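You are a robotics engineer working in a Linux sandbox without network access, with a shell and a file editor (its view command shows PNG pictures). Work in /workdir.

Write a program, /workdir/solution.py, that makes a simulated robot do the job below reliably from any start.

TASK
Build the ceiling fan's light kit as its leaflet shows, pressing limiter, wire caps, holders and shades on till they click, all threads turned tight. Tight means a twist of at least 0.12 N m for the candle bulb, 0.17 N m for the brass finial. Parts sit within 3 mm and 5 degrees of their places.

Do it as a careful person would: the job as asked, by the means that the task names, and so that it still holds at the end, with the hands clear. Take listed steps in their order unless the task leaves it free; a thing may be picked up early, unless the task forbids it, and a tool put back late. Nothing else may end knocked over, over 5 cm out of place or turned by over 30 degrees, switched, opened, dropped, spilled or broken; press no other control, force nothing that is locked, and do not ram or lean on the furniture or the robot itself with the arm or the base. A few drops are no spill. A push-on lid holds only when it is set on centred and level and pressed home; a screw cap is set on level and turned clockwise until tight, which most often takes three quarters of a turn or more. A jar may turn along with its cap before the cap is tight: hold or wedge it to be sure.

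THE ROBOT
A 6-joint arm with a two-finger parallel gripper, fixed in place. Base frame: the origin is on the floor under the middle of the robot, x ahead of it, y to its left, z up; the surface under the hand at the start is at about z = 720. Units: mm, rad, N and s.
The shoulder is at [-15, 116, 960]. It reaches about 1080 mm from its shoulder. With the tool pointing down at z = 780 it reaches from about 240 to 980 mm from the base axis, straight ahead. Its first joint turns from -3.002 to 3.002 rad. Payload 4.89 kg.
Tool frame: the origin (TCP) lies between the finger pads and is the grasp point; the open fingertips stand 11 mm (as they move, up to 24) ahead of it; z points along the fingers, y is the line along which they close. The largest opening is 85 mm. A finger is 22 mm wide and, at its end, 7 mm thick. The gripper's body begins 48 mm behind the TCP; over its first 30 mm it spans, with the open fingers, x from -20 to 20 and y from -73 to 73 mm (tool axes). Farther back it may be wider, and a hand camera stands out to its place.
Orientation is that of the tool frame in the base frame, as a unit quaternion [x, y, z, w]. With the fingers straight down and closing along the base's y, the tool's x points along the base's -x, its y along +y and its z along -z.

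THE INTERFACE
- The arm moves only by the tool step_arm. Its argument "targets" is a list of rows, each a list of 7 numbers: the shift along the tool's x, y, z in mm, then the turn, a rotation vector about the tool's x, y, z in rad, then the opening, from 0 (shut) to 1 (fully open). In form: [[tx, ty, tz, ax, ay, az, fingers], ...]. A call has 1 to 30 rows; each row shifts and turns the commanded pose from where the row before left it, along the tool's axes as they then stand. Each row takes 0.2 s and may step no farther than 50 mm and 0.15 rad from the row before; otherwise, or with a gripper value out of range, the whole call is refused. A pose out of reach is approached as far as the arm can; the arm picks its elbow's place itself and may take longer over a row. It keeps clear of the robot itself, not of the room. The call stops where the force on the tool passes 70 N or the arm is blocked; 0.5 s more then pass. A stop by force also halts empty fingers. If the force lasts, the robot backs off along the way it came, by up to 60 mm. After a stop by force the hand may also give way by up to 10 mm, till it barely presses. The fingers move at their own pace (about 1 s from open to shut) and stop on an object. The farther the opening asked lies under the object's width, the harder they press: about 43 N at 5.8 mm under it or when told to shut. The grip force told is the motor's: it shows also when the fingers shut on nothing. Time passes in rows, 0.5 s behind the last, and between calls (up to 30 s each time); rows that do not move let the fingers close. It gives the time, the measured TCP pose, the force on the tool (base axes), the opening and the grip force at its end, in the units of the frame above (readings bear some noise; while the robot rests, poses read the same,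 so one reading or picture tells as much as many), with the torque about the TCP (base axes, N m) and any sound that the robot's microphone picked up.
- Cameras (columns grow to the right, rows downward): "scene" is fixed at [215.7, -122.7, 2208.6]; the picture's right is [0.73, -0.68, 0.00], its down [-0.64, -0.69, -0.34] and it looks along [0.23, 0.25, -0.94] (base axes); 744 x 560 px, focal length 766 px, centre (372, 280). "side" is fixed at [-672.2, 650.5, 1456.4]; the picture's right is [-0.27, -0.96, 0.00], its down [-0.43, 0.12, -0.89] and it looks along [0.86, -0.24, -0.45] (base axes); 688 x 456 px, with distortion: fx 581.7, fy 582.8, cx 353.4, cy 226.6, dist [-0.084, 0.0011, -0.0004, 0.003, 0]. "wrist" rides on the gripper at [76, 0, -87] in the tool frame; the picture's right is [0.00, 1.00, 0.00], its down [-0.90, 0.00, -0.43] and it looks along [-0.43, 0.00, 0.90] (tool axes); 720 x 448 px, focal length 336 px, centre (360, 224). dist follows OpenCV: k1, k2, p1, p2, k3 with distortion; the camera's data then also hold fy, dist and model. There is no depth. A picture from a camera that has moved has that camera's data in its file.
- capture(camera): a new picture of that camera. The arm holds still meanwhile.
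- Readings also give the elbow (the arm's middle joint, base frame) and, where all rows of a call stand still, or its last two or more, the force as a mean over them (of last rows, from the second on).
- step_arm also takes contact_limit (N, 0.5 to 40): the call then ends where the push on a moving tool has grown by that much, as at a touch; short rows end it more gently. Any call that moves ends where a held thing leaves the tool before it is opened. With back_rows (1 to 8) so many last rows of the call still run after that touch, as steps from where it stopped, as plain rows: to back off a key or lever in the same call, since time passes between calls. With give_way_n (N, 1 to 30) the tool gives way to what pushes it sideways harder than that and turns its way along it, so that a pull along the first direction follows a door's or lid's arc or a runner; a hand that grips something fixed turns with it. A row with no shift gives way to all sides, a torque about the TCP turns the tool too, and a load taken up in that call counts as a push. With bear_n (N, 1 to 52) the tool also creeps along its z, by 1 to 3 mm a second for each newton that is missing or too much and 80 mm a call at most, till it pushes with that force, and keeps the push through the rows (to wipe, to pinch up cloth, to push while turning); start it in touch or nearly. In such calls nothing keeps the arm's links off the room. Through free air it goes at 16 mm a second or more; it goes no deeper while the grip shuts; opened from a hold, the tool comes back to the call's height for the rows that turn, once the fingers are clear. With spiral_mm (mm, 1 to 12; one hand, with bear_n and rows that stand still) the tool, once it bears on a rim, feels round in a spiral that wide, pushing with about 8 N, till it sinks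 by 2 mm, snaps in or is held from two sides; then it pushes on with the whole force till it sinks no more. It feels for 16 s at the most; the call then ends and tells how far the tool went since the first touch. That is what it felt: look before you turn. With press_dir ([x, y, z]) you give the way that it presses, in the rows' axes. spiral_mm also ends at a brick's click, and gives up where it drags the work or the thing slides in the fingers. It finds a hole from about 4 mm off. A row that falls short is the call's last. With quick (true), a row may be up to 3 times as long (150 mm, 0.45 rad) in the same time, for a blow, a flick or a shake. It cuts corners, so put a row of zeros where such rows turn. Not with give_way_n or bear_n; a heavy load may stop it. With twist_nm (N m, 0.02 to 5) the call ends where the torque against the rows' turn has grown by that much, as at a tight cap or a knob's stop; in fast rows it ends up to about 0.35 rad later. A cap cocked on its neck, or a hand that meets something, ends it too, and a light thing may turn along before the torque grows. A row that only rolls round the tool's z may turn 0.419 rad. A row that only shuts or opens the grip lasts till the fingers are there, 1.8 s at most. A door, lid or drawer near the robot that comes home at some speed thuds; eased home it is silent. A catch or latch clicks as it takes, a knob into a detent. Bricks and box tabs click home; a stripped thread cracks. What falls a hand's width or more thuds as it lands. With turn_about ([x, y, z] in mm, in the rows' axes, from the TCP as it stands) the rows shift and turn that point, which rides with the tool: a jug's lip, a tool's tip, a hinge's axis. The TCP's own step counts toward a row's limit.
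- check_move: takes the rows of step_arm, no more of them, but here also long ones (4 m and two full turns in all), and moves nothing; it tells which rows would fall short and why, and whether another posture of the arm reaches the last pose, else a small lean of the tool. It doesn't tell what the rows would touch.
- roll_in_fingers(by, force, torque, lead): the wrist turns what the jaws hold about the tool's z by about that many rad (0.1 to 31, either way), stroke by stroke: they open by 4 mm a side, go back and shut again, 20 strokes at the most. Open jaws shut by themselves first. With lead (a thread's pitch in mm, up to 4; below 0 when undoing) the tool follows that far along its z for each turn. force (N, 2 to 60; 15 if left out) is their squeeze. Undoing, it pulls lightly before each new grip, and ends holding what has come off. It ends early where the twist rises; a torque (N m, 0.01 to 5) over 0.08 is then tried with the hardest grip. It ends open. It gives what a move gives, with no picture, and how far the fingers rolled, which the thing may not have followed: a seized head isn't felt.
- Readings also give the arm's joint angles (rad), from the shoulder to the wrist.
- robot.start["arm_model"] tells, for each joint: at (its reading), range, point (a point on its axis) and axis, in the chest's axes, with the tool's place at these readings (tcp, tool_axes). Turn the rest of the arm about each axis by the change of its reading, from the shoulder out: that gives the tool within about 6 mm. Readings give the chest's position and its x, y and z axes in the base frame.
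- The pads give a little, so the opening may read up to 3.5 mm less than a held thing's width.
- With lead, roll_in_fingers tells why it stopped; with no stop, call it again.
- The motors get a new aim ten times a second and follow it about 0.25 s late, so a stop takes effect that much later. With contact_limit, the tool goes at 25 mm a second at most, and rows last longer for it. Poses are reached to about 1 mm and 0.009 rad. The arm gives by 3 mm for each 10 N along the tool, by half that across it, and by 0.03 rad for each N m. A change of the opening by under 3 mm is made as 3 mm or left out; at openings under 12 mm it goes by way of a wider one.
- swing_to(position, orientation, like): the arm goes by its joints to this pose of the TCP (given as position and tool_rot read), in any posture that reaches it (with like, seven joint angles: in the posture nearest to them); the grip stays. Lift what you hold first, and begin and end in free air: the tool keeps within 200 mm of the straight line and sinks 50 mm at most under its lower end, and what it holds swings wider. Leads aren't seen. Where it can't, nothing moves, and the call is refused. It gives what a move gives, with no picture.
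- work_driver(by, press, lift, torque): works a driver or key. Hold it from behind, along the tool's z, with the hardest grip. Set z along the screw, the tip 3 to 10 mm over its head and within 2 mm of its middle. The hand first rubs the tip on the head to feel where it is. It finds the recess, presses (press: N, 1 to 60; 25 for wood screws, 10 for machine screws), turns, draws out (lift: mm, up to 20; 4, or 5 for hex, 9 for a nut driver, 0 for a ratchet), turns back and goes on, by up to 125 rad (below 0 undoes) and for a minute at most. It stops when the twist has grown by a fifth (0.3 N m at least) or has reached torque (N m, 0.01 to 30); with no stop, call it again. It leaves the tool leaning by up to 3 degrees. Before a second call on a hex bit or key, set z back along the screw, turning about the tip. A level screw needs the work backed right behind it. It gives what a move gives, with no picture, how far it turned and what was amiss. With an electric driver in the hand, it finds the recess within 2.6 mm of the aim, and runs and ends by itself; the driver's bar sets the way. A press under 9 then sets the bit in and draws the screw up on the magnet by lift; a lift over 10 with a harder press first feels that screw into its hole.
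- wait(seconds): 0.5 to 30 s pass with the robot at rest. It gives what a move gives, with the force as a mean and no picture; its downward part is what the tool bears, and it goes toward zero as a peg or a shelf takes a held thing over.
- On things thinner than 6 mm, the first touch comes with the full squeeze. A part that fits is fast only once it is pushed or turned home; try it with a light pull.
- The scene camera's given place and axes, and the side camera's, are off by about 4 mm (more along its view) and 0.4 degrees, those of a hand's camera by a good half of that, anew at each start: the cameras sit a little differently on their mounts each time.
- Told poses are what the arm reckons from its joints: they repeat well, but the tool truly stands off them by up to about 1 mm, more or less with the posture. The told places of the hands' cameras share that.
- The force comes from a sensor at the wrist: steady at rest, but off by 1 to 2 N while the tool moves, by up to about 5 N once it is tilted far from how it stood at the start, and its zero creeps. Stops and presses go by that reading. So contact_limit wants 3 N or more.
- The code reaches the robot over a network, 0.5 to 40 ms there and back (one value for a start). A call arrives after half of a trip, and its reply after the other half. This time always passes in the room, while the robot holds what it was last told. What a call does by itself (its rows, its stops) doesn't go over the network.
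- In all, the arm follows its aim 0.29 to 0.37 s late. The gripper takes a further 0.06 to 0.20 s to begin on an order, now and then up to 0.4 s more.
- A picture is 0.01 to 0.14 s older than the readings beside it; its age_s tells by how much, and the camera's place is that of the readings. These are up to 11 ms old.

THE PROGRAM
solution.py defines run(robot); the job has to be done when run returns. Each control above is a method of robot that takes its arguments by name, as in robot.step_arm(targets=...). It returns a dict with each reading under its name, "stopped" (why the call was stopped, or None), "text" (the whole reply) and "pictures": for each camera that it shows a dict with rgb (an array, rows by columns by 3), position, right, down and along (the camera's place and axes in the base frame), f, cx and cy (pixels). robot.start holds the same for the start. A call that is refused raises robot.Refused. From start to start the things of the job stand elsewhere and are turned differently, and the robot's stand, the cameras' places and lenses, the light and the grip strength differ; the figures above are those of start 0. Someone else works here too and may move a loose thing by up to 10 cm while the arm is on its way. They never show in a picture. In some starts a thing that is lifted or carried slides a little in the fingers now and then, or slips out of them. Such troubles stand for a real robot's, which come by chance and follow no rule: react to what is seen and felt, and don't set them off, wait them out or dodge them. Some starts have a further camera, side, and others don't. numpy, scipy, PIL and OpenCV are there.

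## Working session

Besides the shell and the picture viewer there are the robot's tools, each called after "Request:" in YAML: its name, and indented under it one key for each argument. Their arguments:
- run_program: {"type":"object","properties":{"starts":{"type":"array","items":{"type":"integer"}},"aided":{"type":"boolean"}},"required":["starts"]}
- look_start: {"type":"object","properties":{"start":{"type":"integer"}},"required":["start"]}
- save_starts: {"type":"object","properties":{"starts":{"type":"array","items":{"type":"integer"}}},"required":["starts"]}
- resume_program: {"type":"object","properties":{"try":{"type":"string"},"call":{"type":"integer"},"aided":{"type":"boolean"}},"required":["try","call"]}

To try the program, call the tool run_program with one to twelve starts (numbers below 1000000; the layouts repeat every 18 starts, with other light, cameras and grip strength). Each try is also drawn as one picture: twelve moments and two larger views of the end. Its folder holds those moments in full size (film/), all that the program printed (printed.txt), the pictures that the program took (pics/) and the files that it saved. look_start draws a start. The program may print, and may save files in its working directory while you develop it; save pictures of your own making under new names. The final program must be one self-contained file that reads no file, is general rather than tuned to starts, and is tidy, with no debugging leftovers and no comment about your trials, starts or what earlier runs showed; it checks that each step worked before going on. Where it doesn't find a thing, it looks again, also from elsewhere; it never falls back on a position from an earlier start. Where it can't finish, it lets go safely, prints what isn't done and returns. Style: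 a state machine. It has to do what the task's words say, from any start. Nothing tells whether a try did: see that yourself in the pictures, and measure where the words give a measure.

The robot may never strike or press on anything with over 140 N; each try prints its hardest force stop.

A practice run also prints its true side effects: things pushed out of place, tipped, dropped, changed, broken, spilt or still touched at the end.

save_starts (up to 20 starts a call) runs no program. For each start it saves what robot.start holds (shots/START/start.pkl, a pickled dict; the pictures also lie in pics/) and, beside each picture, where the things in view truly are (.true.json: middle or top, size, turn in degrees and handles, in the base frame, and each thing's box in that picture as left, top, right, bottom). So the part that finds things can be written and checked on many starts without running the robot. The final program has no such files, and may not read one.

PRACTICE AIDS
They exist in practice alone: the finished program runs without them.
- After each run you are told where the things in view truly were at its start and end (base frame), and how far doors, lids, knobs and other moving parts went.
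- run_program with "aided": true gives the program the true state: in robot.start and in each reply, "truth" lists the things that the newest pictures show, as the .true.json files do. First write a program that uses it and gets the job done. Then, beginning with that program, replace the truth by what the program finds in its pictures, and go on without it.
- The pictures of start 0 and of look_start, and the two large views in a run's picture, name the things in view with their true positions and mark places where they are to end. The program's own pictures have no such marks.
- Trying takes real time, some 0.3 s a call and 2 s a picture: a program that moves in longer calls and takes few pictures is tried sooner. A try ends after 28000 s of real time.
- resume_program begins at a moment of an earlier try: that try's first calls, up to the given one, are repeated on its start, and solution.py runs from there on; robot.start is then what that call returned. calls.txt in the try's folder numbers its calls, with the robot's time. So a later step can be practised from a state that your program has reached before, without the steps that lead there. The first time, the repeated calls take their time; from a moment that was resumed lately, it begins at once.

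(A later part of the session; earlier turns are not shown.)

```bash
cd /workdir; wc -l src/*.py dev/debug.py; cat runs/024_start0/log.txt | head -150
```

```text
  219 src/10_frames.py
  161 src/20_shapes.py
  186 src/25_kit.py
  205 src/30_vision.py
  131 src/35_search.py
  157 src/40_world.py
  285 src/50_planner.py
  171 src/60_operator.py
  324 src/70_job.py
   89 dev/debug.py
 1928 total
[0s c0 p0] SURVEY fitter real 0s
[73s c36 p17] SEARCH fitter real 50s
[73s c36 p17] CHOOSE fitter real 50s
[73s c36 p17]    plan limiter [715.4 -70.9 731.1] seat w 24 lean 0
[73s c36 p17] FETCH limiter real 50s
[83s c38 p18]    saw limiter [ 0.4  0.1 -0.1 -0.  -0.1  1.2] score 0.75 n74
[86s c41 p19]    saw limiter [ 0.1  0.1 -0.2 -0.   0.2 -1. ] score 0.72 n81
[91s c43 p19]    feel short -0.9 F [-0.6, -0.4, 0.4]
[94s c45 p19] CARRY limiter real 62s
[100s c47 p19]    in hand: origin moved (tool axes) [-2.   0.2  2.8 -0.1 -0.   0.3] scores [72. 69. 72. 74. 74. 23. 30. 73. 21.] 92
[100s c47 p20]    saw fitter [-0.2  0.1 -0.4 -0.1 -0.1 -0. ] score 0.72 n619
[105s c49 p20] INSERT limiter real 71s
[105s c50 p20]    in hand: origin moved (tool axes) [-0.3 -0.1  0.7  0.3  1.1 -0.6] scores [70. 68. 54. 71. 71. 46. 48. 66. 38.] 92
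[105s c50 p21]    saw fitter [-0.3 -0.   0.3  0.1 -0.  -0. ] score 0.66 n707
[107s c52 p21]    step_arm {'contact_limit': 4} [530.3, 292.3, 833.9] F [-0.1, -0.5, 0.9] o 24.1 stopped in row 9: the force on the tool changed by as much as was asked; 
[110s c53 p21]    feel short 4.7 F [0.1, -0.4, 0.5]
[110s c54 p21]    step_arm {'bear_n': 24} [530.2, 292.4, 833.8] F [-6.9, -2.7, 26.0] o 24.1 
[112s c55 p21]    step_arm {'bear_n': 32} [530.2, 292.5, 833.6] F [-7.3, -2.8, 30.6] o 24.1 
[113s c56 p21]    step_arm {'bear_n': 39} [529.6, 293.2, 831.9] F [-9.3, 2.0, 37.4] o 24.1 
[115s c57 p21]    step_arm {'bear_n': 45} [528.5, 294.7, 825.7] F [-14.2, 5.4, 39.5] o 24.1 
[117s c58 p21]    step_arm {'bear_n': 50} [528.5, 294.1, 824.5] F [-14.6, 2.4, 49.2] o 24.1 
[123s c61 p21] CHOOSE limiter real 87s
[123s c61 p21] SNAP limiter real 87s
[123s c61 p21] !! limiter: there is no room for the hand
[123s c61 p21] RECOVER limiter real 87s
[124s c62 p21] CHOOSE limiter real 88s
[124s c62 p21] SNAP limiter real 88s
[124s c62 p21] !! limiter: there is no room for the hand
[124s c62 p21] RECOVER limiter real 88s
[124s c62 p21] CHOOSE limiter real 88s
[124s c62 p21] SNAP limiter real 88s
[124s c62 p21] !! limiter: there is no room for the hand
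[124s c62 p21] RECOVER limiter real 88s
[124s c62 p21] CHOOSE limiter real 88s
[124s c62 p21] SNAP limiter real 88s
[124s c62 p21] !! limiter: there is no room for the hand
[124s c62 p21] RECOVER limiter real 89s
[124s c62 p21] CHOOSE limiter real 89s
[124s c62 p21] SNAP limiter real 89s
[124s c62 p21] !! limiter: there is no room for the hand
[124s c62 p21] RECOVER limiter real 89s
[124s c62 p21] CHOOSE limiter real 89s
[124s c62 p21] SNAP limiter real 89s
[124s c62 p21] !! limiter: there is no room for the hand
[124s c62 p21] RECOVER limiter real 89s
[124s c62 p21] CHOOSE limiter real 89s
[124s c62 p21] SNAP limiter real 89s
[124s c62 p21] !! limiter: there is no room for the hand
[124s c62 p21] RECOVER limiter real 89s
[124s c62 p21] CHOOSE limiter real 89s
[124s c62 p21] SNAP limiter real 89s
[124s c62 p21] !! limiter: there is no room for the hand
[124s c62 p21] RECOVER limiter real 89s
[124s c62 p21] CHOOSE limiter real 89s
[124s c62 p21] SNAP limiter real 89s
[124s c62 p21] !! limiter: there is no room for the hand
[124s c62 p21] RECOVER limiter real 90s
[124s c62 p21] GIVE_UP limiter real 90s
[124s c62 p21] !! Not done: limiter, wire cap, wire cap, cover, finial, holder, holder, holder, holder, bulb, bulb, bulb, bulb, shade, shade, shade, shade
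[124s c62 p21] END real 90
```

```bash
cd /workdir; cat src/10_frames.py src/20_shapes.py
```

```text
"""Builds the light kit of a ceiling fan in the order of its leaflet.

All things are found and measured with the wrist camera, by fitting shape models to the edges in its
pictures. Lengths are in mm, angles in rad, and poses are 4 x 4 matrices in the base frame.
"""
import functools
import itertools
from dataclasses import dataclass, field

import cv2
import numpy as np
from scipy import ndimage
from scipy.spatial.transform import Rotation


class Setback(Exception):
    """A step did not work; the state machine decides how to go on."""


# ---------------------------------------------------------------------------------------------- frames

EX, EY, UP = np.eye(3)
DEG = np.pi / 180


def norm(v):
    return np.linalg.norm(v, axis=-1)


def unit(v):
    v = np.asarray(v, float)
    return v / np.maximum(norm(v), 1e-9)[..., None]


def heading(angle):
    return np.array([np.cos(angle), np.sin(angle), 0.0])


def bearing(v):
    return np.arctan2(v[1], v[0])


def spin(vector):
    return Rotation.from_rotvec(vector).as_matrix()


def axes(z, x):
    """The rotation with this z axis whose x axis lies nearest to x."""
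    z = unit(z)
    x = unit(x - z * (x @ z))
    return np.column_stack([x, np.cross(z, x), z])


def frame(origin=(0, 0, 0), rotation=np.eye(3)):
    pose = np.eye(4)
    pose[:3, :3], pose[:3, 3] = rotation, origin
    return pose


def inverse(pose):
    return frame(-pose[:3, :3].T @ pose[:3, 3], pose[:3, :3].T)


def apply(pose, points):
    return points @ pose[:3, :3].T + pose[:3, 3]


def shifted(pose, by):
    return frame(pose[:3, 3] + by, pose[:3, :3])


def yawed(angle, origin=(0, 0, 0)):
    return frame(origin, spin(UP * angle))


def nudged(pose, change):
    """The pose after a shift and a turn about its own origin, both along the outer axes."""
    return frame(pose[:3, 3] + change[:3], spin(change[3:]) @ pose[:3, :3])


def difference(pose, other):
    """The change that nudges the one pose into the other."""
    turn = Rotation.from_matrix(other[:3, :3] @ pose[:3, :3].T).as_rotvec()
    return np.concatenate([other[:3, 3] - pose[:3, 3], turn])


def between(pose, other, step, turn_step=0.14):
    """Evenly spaced poses after the one, up to the other."""
    change = difference(pose, other)
    count = int(max(norm(change[:3]) / step, norm(change[3:]) / turn_step)) + 1
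    return [nudged(pose, change * k / count) for k in range(1, count + 1)]


def all_round(count):
    return np.arange(count) * 2 * np.pi / count


def angle_between(a, b):
    return np.arccos(np.clip(unit(a) @ unit(b), -1, 1))


# ------------------------------------------------------------------------------------------ kinematics

SHOULDER = np.array([60.0, 0.0, 960.0])
UPPER_ARM, FOREARM, SIDE_STEP, WRIST, HAND = 425.0, 392.0, 134.0, 100.0, 242.1
NEAREST = 280.0
JOINT_LOW = np.array([-2.9, -1.6, 0.16, -1.08, 0.35, -2.98])
JOINT_HIGH = np.array([2.9, 1.9, 2.8, 4.69, 2.79, 2.98])


def arm_plane(swing):
    """The outward and the sideward direction of the arm at this angle of its first joint."""
    zero = np.zeros_like(swing)
    return np.stack([np.cos(swing), np.sin(swing), zero], -1), np.stack([-np.sin(swing), np.cos(swing), zero], -1)


def pitched(out, angle):
    return np.sin(angle)[..., None] * out + np.cos(angle)[..., None] * UP


def tool_at(joints):
    swing, lift, elbow, pitch, yaw, roll = joints
    out, side = arm_plane(swing)
    link = lift + elbow - pitch + np.pi / 2
    z = pitched(out, link + np.pi / 2) * np.sin(yaw) + side * np.cos(yaw)
    back = -pitched(out, link)
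    end = SHOULDER + UPPER_ARM * pitched(out, lift) + FOREARM * pitched(out, lift + elbow) + SIDE_STEP * side
    return frame(end - WRIST * back + HAND * z, axes(z, back * np.cos(roll) + np.cross(z, back) * np.sin(roll)))


def solve_arm(tools):
    """Joint angles for a stack of tool poses, whether they can be taken, and balls (centre, radius) round the links."""
    tools = np.asarray(tools)
    x, z = tools[:, :3, 0], tools[:, :3, 2]
    centre = tools[:, :3, 3] - HAND * z - SHOULDER
    radius = norm(centre[:, :2])
    swing = np.arctan2(centre[:, 1], centre[:, 0]) - np.arcsin(SIDE_STEP / np.maximum(radius, SIDE_STEP))
    out, side = arm_plane(swing)
    link = np.arctan2((z * out).sum(1), z[:, 2]) % (2 * np.pi) - np.pi / 2
    along = pitched(out, link)
    end = centre - WRIST * along
    far, high = (end * out).sum(1), end[:, 2]
    cosine = (far ** 2 + high ** 2 - UPPER_ARM ** 2 - FOREARM ** 2) / (2 * UPPER_ARM * FOREARM)
    elbow = np.arccos(np.clip(cosine, -1, 1))
    lift = np.arctan2(far, high) - np.arctan2(FOREARM * np.sin(elbow), UPPER_ARM + FOREARM * np.cos(elbow))
    roll = np.arctan2((x * np.cross(z, -along)).sum(1), -(x * along).sum(1))
    yaw = np.arccos(np.clip((z * side).sum(1), -1, 1))
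    joints = np.stack([swing, lift, elbow, lift + elbow + np.pi / 2 - link, yaw, roll], -1)
    possible = (radius > NEAREST) & ((joints > JOINT_LOW) & (joints < JOINT_HIGH)).all(1)
    knee, first = UPPER_ARM * pitched(out, lift), end - SIDE_STEP * side
    balls = [knee + (first - knee) * share for share in (0.0, 0.2, 0.4, 0.55, 0.7, 0.85)]
    balls += [knee + 138 * side] + [first + side * k for k in (-20, 25, 75)]
    balls += [end + along * k for k in (-25, 10, 50)] + [centre + z * k for k in (-25, 10, 50, 85)]
    radii = np.array([65, 52, 48, 46, 46, 46, 65] + [48] * 9 + [44], float)
    return joints, possible, np.stack(balls, 1) + SHOULDER, radii


def outward(pose):
    return unit((pose[:3, 3] - SHOULDER) * (1, 1, 0))


FULL_OPENING = 85.0


def tip_ahead(opening):
    """How far the fingertips stand ahead of the TCP; they swing forward as they close."""
    return np.sqrt(57.3 ** 2 - (opening / 2 - 5.7) ** 2) - 32.9


# ------------------------------------------------------------------------------------------ arm driver

def tool_pose(reading):
    return frame(reading["position"], Rotation.from_quat(reading["tool_rot"]).as_matrix())


class Arm:
    """Moves the tool through absolute poses and keeps track of the pose that the robot aims at."""

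    def __init__(self, robot):
        self.robot = robot
        self.reading = robot.start
        self.pose = self.aim = tool_pose(robot.start)
        self.width = min(robot.start["opening"], FULL_OPENING)
        self.clicks = 0

    @property
    def opening(self):
        return self.reading["opening"]

    def take(self, reading, yielded):
        self.reading, self.pose = reading, tool_pose(reading)
        self.clicks += any(sound in reading["text"].partition("heard")[2] for sound in ("snap", "click"))
        error = difference(self.aim, self.pose)
        error[:3] *= 1.0 if yielded or norm(error[:3]) > 1.6 else 0.25
        error[3:] *= 1.0 if norm(error[3:]) > 0.016 else 0.1
        self.aim = nudged(self.aim, error)

    def follow(self, poses, rest=0, **options):
        """Goes through the poses, one to a row. Returns why it was stopped, or None."""
        poses = list(poses)
        poses += [poses[-1] if poses else self.aim] * rest
        for first in range(0, len(poses), 30):
            rows = []
            for pose in poses[first:first + 30]:
                change = difference(np.eye(4), inverse(self.aim) @ pose)
                rows.append([float(value) for value in change] + [self.width / FULL_OPENING])
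                self.aim = pose
            reading = self.robot.step_arm(targets=rows, **options)
            self.take(reading, bool(reading["stopped"]) or "bear_n" in options)
            if reading["stopped"]:
                return reading["stopped"]
        return None

    def go(self, pose, step=40.0, **options):
        return self.follow(between(self.aim, pose, step), **options)

    def grip(self, width):
        self.width = float(np.clip(width, 0, FULL_OPENING))
        self.follow([self.aim])


# ---------------------------------------------------------------------------------------------- shapes

class Lathe:
    """A solid of revolution round z. Its profile (r, z) runs with the material on the left."""

    MARGIN = 40

    def __init__(self, profile, creases=()):
        self.profile = np.array(profile, float)
        self.start, self.run = self.profile[:-1], np.diff(self.profile, axis=0)
        self.normals = unit(self.run[:, ::-1] * (1, -1))
        self.creases = creases
        wide, self.low, high = self.profile[:, 0].max(), self.profile[:, 1].min(), self.profile[:, 1].max()
        self.centre, self.half = UP * (self.low + high) / 2, np.array([wide, wide, (high - self.low) / 2])
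        self.radius = norm(self.half[1:])
        solid = np.zeros((int(2 * (high - self.low + 2 * self.MARGIN)), int(2 * (wide + self.MARGIN))), np.uint8)
        corners = (self.profile - (0, self.low - self.MARGIN)) * 2
        cv2.fillPoly(solid, [np.round(corners * 16).astype(np.int32)], 1, shift=4)
        self.gaps = (ndimage.distance_transform_edt(solid == 0) - ndimage.distance_transform_edt(solid)) / 2

    def edges(self, eye, spacing):
        """Points on the creases and outlines that face the eye, and their tangents."""
        points, tangents = [np.zeros((0, 3))], [np.zeros((0, 3))]
        for k, (r, z) in enumerate(self.start):
            if r > 0:
                turn = np.linspace(0, 2 * np.pi, max(8, int(2 * np.pi * r / spacing)), endpoint=False)
                out, tangent = arm_plane(turn)
                facing = np.column_stack([out @ eye - r, np.full(len(turn), eye[2] - z)]) @ self.normals[[k - 1, k]].T > 0
                keep = facing.any(1) if k in self.creases else facing[:, 0] != facing[:, 1]
                points.append(out[keep] * r + UP * z)
                tangents.append(tangent[keep])
            (dr, dz), (nr, nz) = self.run[k], self.normals[k]
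            cosine = (r - nz * (eye[2] - z) / nr) / max(norm(eye[:2]), 1e-6) if nr > 0.05 else 2
            if abs(cosine) < 1:
                count = max(1, int(np.hypot(dr, dz) / spacing))
                for side in (-1, 1):
                    out = heading(bearing(eye) + side * np.arccos(cosine))
                    line = out * dr + UP * dz
                    points.append(out * r + UP * z + np.outer((np.arange(count) + 0.5) / count, line))
                    tangents.append(np.tile(unit(line), (count, 1)))
        return np.concatenate(points), np.concatenate(tangents)

    def first_hit(self, eye, rays):
        """The share of each ray after which it meets the surface (infinite if it does not)."""
        (r, z), (dr, dz) = self.start.T, self.run.T
        dz = np.where(np.abs(dz) < 0.02, 0.02, dz)
        slope, climb = dr / dz, rays[:, 2:]
        at_eye = r + slope * (eye[2] - z)
        a = (rays[:, :2] ** 2).sum(1, keepdims=True) - (slope * climb) ** 2
        b = (rays[:, :2] @ eye[:2])[:, None] - at_eye * slope * climb
        square = b * b - a * (eye[:2] @ eye[:2] - at_eye ** 2)
        root = np.sqrt(np.maximum(square, 0))
        shares = (-b + np.stack([root, -root])) / np.where(np.abs(a) < 1e-9, 1e-9, a)
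        along = (eye[2] + shares * climb - z) / dz
        real = (square > 0) & (along >= 0) & (along <= 1) & (shares > 0)
        return np.where(real, shares, np.inf).min((0, 2))

    def distance(self, points):
        place = np.stack([points[:, 2] - self.low + self.MARGIN, norm(points[:, :2])], -1) * 2
        cell = np.clip(np.round(place), 0, np.array(self.gaps.shape) - 1).astype(int)
        beyond = np.maximum(norm(place - cell) - 1, 0) / 2
        return self.gaps[cell[:, 0], cell[:, 1]] + 0.7 * beyond

    def skin(self, spacing):
        """Points all over the surface."""
        rings = []
        for start, run in zip(self.start, self.run):
            for r, z in np.linspace(start, start + run, int(norm(run) / spacing) + 1, endpoint=False):
                turn = np.linspace(0, 2 * np.pi, int(2 * np.pi * r / spacing) + 1, endpoint=False)
                rings.append(arm_plane(turn)[0] * r + UP * z)
        return np.concatenate(rings)


class Box:
    """A block between two corners."""

    def __init__(self, corner, opposite):
        self.centre = (np.array(corner, float) + opposite) / 2
        self.half = np.abs(np.array(opposite, float) - corner) / 2
        self.radius = norm(self.half)

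    def edges(self, eye, spacing):
        points, tangents = [np.zeros((0, 3))], [np.zeros((0, 3))]
        eye = eye - self.centre
        for axis, first, second in itertools.product(range(3), (-1, 1), (-1, 1)):
            signs = np.roll([0, first, second], axis)
            if (signs * eye > self.half).any():
                count = max(1, int(2 * self.half[axis] / spacing))
                shares = np.outer((np.arange(count) + 0.5) * 2 / count - 1, np.eye(3)[axis])
                points.append(self.centre + (signs + shares) * self.half)
                tangents.append(np.tile(np.eye(3)[axis], (count, 1)))
        return np.concatenate(points), np.concatenate(tangents)

    def first_hit(self, eye, rays):
        rays = np.where(np.abs(rays) < 1e-9, 1e-9, rays)
        shares = np.stack([self.centre - self.half - eye, self.centre + self.half - eye])[:, None] / rays
        enter, leave = shares.min(0).max(1), shares.max(0).min(1)
        return np.where((enter < leave) & (enter > 0), enter, np.inf)

    def distance(self, points):
        beyond = np.abs(points - self.centre) - self.half
        return norm(np.maximum(beyond, 0)) + np.minimum(beyond.max(1), 0)

    def skin(self, spacing):
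        grid = np.array(list(itertools.product(*(np.linspace(-1, 1, int(2 * half / spacing) + 2) for half in self.half))))
        return self.centre + grid[np.abs(grid).max(1) == 1] * self.half


@dataclass(eq=False)
class Piece:
    """A shape at its place in a model. Only traced pieces are matched with the edges of a picture."""
    shape: object
    pose: np.ndarray = field(default_factory=frame)
    traced: bool = True


def placed(pieces, pose):
    return [Piece(piece.shape, pose @ piece.pose, piece.traced) for piece in pieces]


def corners(piece):
    return apply(piece.pose, piece.shape.centre + piece.shape.half * list(itertools.product((-1, 1), repeat=3)))


def skin(pieces, spacing):
    return np.concatenate([apply(piece.pose, piece.shape.skin(spacing)) for piece in pieces])


def beam(start, end, depth, width, across=EX):
    """An untraced block from one point to another."""
    line = np.subtract(end, start)
    block = Box((-width / 2, -depth / 2, 0), (width / 2, depth / 2, norm(line)))
    return Piece(block, frame(start, axes(line, across)), False)


def first_hits(pieces, eye, rays):
    """The share of each ray from the eye after which it meets one of the pieces."""
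    shares, directions = np.full(len(rays), np.inf), unit(rays)
    for piece in pieces:
        centre = apply(piece.pose, piece.shape.centre) - eye
        near = centre @ centre - np.maximum(directions @ centre, 0) ** 2 < piece.shape.radius ** 2
        if near.any():
            rotation = piece.pose[:3, :3]
            hits = piece.shape.first_hit((eye - piece.pose[:3, 3]) @ rotation, rays[near] @ rotation)
            shares[near] = np.minimum(shares[near], hits)
    return shares


def distances(pieces, points, within):
    """How far each point lies from the nearest piece, looking no farther than within."""
    gaps = np.zeros(len(points)) + within
    low, high = points.min(0), points.max(0)
    for piece in pieces:
        centre = apply(piece.pose, piece.shape.centre)
        if norm(centre - np.clip(centre, low, high)) < piece.shape.radius + gaps.max():
            near = ((points - centre) ** 2).sum(1) < (piece.shape.radius + np.maximum(gaps, 0)) ** 2
            if near.any():
                gaps[near] = np.minimum(gaps[near], piece.shape.distance(apply(inverse(piece.pose), points[near])))
    return gaps
```

```bash
cd /workdir; cat src/25_kit.py
```

```text
# --------------------------------------------------------------------------------------------- the kit

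def turned(profile, *creases):
    return [Piece(Lathe(profile, creases))]


def lying(tilt, middle, height):
    """The pose of a part on its side, whose axis passes over the origin at this height."""
    rotation = spin(EY * tilt * DEG)
    return frame(UP * height - rotation[:, 2] * middle, rotation)


SOCKETS = [np.array([x, y, 0.0]) for x, y in ((79.2, 79.2), (-79.2, 79.2), (-79.2, -79.2), (79.2, -79.2))]
POSTS = [np.array([-20.0, y, 0.0]) for y in (-19, 19)]
RACK_HOLES = [EX * x for x in (-81, -27, 27, 81)]


def fitter_model():
    base = Lathe([(0, 0), (78, 0), (78, 9), (70, 24), (55, 37), (38, 45), (38, 66), (0, 66)])
    pieces = [Piece(base, traced=False)]
    pieces += turned([(0, 70.5), (49.4, 70.5), (49.4, 73.5), (0, 73.5)], 2)
    pieces += turned([(0, 73.5), (4, 73.5), (4, 141.5), (3, 142.5), (0, 142.5)])
    for corner, opposite in (((13, -15), (15.1, 15)), ((34.9, -15), (37, 15)),
                             ((15.1, -15), (34.9, -12.9)), ((15.1, 12.9), (34.9, 15))):
        pieces.append(Piece(Box((*corner, 73.5), (*opposite, 79.3))))
    post = turned([(0, 73.5), (5.9, 73.5), (5.9, 75.3), (2.2, 75.3), (2.2, 86.5), (0, 86.5)], 2)
    socket = turned([(0, 62.5), (19, 62.5), (19, 65.5), (10.86, 65.5), (10.86, 95.7), (9.6, 97.7), (7.65, 97.7),
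                     (7.65, 82), (0, 82)], 2, 3, 6)
    for place in POSTS:
        pieces += placed(post, frame(place))
    for place in SOCKETS:
        pieces += placed(socket, frame(place))
        course = [unit(place) * r + UP * z for r, z in ((38, 56), (62, 56), (88, 34), (108, 38), (112, 62))]
        pieces += [beam(a, b, 12, 11, np.cross(UP, place)) for a, b in zip(course, course[1:])]
    return pieces


def rack_model():
    hole = turned([(6.6, 20), (6.6, 19.9), (6.7, 19.9), (6.7, 20), (6.6, 20)], 0)
    return [Piece(Box((-105, -24, 0), (105, 24, 20)))] + [placed(hole, frame(place))[0] for place in RACK_HOLES]


def leaflet_model():
    return [Piece(Box((-210, -1, 0), (210, 1, 297)), frame((0, -92, 3), spin(-EX * 32 * DEG))),
            Piece(Box((-210, -95, 0), (210, 95, 3)), traced=False),
            Piece(Box((-170, 25, 0), (170, 45, 170)), traced=False)]


@dataclass
class Grip:
    """How a part is taken: its width, the place on its axis, and the least height of the pads over the table. A part
    on its side goes straight to its seat at one of the leans; to be shifted, it is taken by one of the holds
    (width, place, angle between the pads and its axis)."""
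    width: float
    place: float
    floor: float
    leans: tuple = ()
    holds: tuple = ()


@dataclass
class Mount:
    """Where a part goes on the fitter, and its heights there: as it enters, as it comes to rest, and when home."""
    places: list
    entry: float
    rest: float
    home: float
    over: float = 8.0

    @property
    def clear(self):
        """How far over its rest the part is clear of the fitter."""
        return self.entry + self.over - self.rest


@dataclass
class Snap:
    """A part that is pressed on: the opening and the height on the part at which the fingertips press, and whether
    it can be pressed while it is held."""
    opening: float
    top: float
    held: bool


@dataclass
class Thread:
    """A part that is screwed on, with the height on the part down to which the fingers take it."""
    pitch: float
    torque: float
    tips: float


@dataclass(eq=False)
class Kind:
    """A kind of thing. It is sought by its colour and its outline over one level, turned in so many steps; each find
    is then tried in all its rests and so many ways round."""
    name: str
    pieces: list
    colour: str
    level: float
    steps: int = 1
    ways: int = 1
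    rests: tuple = (np.eye(4),)
    grip: Grip = None
    mount: Mount = None
    fixing: object = None

    def __post_init__(self):
        box = np.concatenate([corners(piece) for piece in self.pieces])
        self.middle = (box.min(0) + box.max(0)) / 2
        self.outline = skin(self.pieces, np.ptp(box, axis=0).max() / 8)
        self.count = len(self.mount.places) if self.mount else 1
        self.round = len(self.pieces) == 1 and isinstance(self.pieces[0].shape, Lathe)


LEAFLET = Kind("leaflet", leaflet_model(), "pale", 2, steps=72, ways=2)
FITTER = Kind("fitter", fitter_model(), "pale", 64, steps=60, ways=4)
RACK = Kind("rack", rack_model(), "wood", 15, steps=48)
LIMITER = Kind(
    "limiter", [Piece(Box((-9, -12, 0), (9, 12, 20)))], "blue", 10, ways=7,
    grip=Grip(24, 15, 9), mount=Mount([EX * 25], 79.3, 75, 73.5), fixing=Snap(0, 20, True))
CAP = Kind(
    "wire cap", turned([(0, 11), (3.9, 11), (3.9, 0), (7.6, 0), (6.1, 21.5), (0, 21.5)], 2, 3, 4),
    "orange", 7, ways=10, rests=(lying(96.5, 11, 6.8), np.eye(4)),
    grip=Grip(14, 16.5, 1.5, (52, 44, 36), ((14.5, 11, 0), (21.8, 11, 90), (14, 18, 0), (14.8, 3, 0))),
    mount=Mount(POSTS, 86.5, 77.3, 75.3), fixing=Snap(0, 21.5, False))
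COVER = Kind(
    "cover", turned([(47, 0), (41, 32), (12, 44), (12, 54), (4.67, 54), (4.67, 43), (39, 30), (44.5, 0), (47, 0)],
                    0, 1, 3, 4), "pale", 28,
    grip=Grip(24, 49, 44.8), mount=Mount([np.zeros(3)], 99.5, 73.5, 73.5, over=47))
FINIAL = Kind(
    "finial", turned([(0, 15), (5.2, 15), (5.2, 0), (8.2, 0), (12.05, 2.83), (12.05, 18.07), (5.8, 21.54), (8.1, 28.15),
                      (2.93, 34.5), (0, 34.5)], 2, 4, 5, 7, 8),
    "brass", 12, ways=10, rests=(lying(90, 14, 12), np.eye(4)),
    grip=Grip(24, 15, 2.5, (52, 44, 35, 26), ((24, 13, 0), (34.5, 17.2, 90), (24, 20, 0), (24, 5, 0))),
    mount=Mount([np.zeros(3)], 142.5, 135.5, 127.5), fixing=Thread(1.25, 0.17, 4.5))
HOLDER = Kind(
    "holder", turned([(11.57, 0), (29.5, 0), (29.05, 20), (27.3, 20), (27.3, 4), (11.57, 4), (11.57, 0)], 1, 2, 3, 5),
    "pale", 16,
    grip=Grip(58.5, 13, 6), mount=Mount(SOCKETS, 97.7, 67, 65.5), fixing=Snap(49, 20, True))
BULB = Kind(
    "bulb", turned([(0, -2.5), (5.3, 0), (5.3, 18.95), (7.19, 18.95), (16.12, 34.87), (17.51, 46.38), (16.51, 58.37),
                    (11.94, 74.59), (5.95, 87.46), (2, 92.4), (0, 92.4)]),
    "pale", 17, steps=24, ways=2, rests=(lying(94.9, 46.4, 17.1),),
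    grip=Grip(34.5, 46.4, 2.5, (44, 52, 35, 26), ((34.5, 46.4, 0), (10.6, 6, 0))),
    mount=Mount(SOCKETS, 99, 90.3, 82.8), fixing=Thread(2.5, 0.12, 35.7))
SHADE = Kind(
    "shade", turned([(20.7, 0), (24.6, 0), (24.6, 12), (26, 19), (36, 36.6), (39, 48), (47, 89), (54, 96), (49.85, 96),
                     (43, 89), (35, 48), (32, 37.5), (22, 19.5), (20.7, 12), (20.7, 0)], 0, 1, 7, 8), "pale", 92,
    grip=Grip(6, 70, 0), mount=Mount(SOCKETS, 85.5, 71, 69.5, over=95), fixing=Snap(85, 94.7, False))

SEARCH_ORDER = (LEAFLET, FITTER, SHADE, RACK, COVER, HOLDER, BULB, FINIAL, CAP, LIMITER)
BUILD_ORDER = (LIMITER, CAP, COVER, FINIAL, HOLDER, BULB, SHADE)
IN_RACK = frame(UP * 5.5)


# -------------------------------------------------------------------------------------------- the hand

def untraced(corner, opposite):
    return Piece(Box(corner, opposite), traced=False)


def finger_model(opening):
    """The fingers and the palm in the tool frame."""
    tip, half = tip_ahead(opening), opening / 2
    knuckle = (0, 55 + opening * 0.1, -63 - opening * 0.28)
    finger = [untraced((-11.5, half + 0.3, tip - 39), (11.5, half + 8, tip + 0.5)),
              untraced((-9, half + 6, tip - 40), (9, half + 14, tip - 5)),
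              beam((0, half + 6, tip - 30), (0, half + 22, tip - 56), 22, 30),
              beam((0, half + 6, tip - 37), (0, 13, -78), 17, 40),
              beam((0, half + 25, tip - 48), knuckle, 18, 30)]
    return finger + placed(finger, yawed(np.pi)) + [untraced((-21, -35, -80), (21, 35, -47))]


HAND_BODY = [untraced((62, -13, -112), (92, 13, -82)), beam((35, 0, -122), (68, 0, -105), 26, 12),
             untraced((-54, -22, -117), (-30, 22, -81)), untraced((-32, -45, -100), (32, 45, -78)),
             *turned([(0, -160), (38, -160), (38, -95), (0, -95)])]


@functools.lru_cache(maxsize=None)
def hand_skin(opening):
    """Points all over the hand, and the margin that each keeps from other things."""
    points = np.concatenate([skin(finger_model(opening), 9), skin(HAND_BODY, 15)])
    return points, 0.5 + 0.05 * norm(points - UP * tip_ahead(opening))
```

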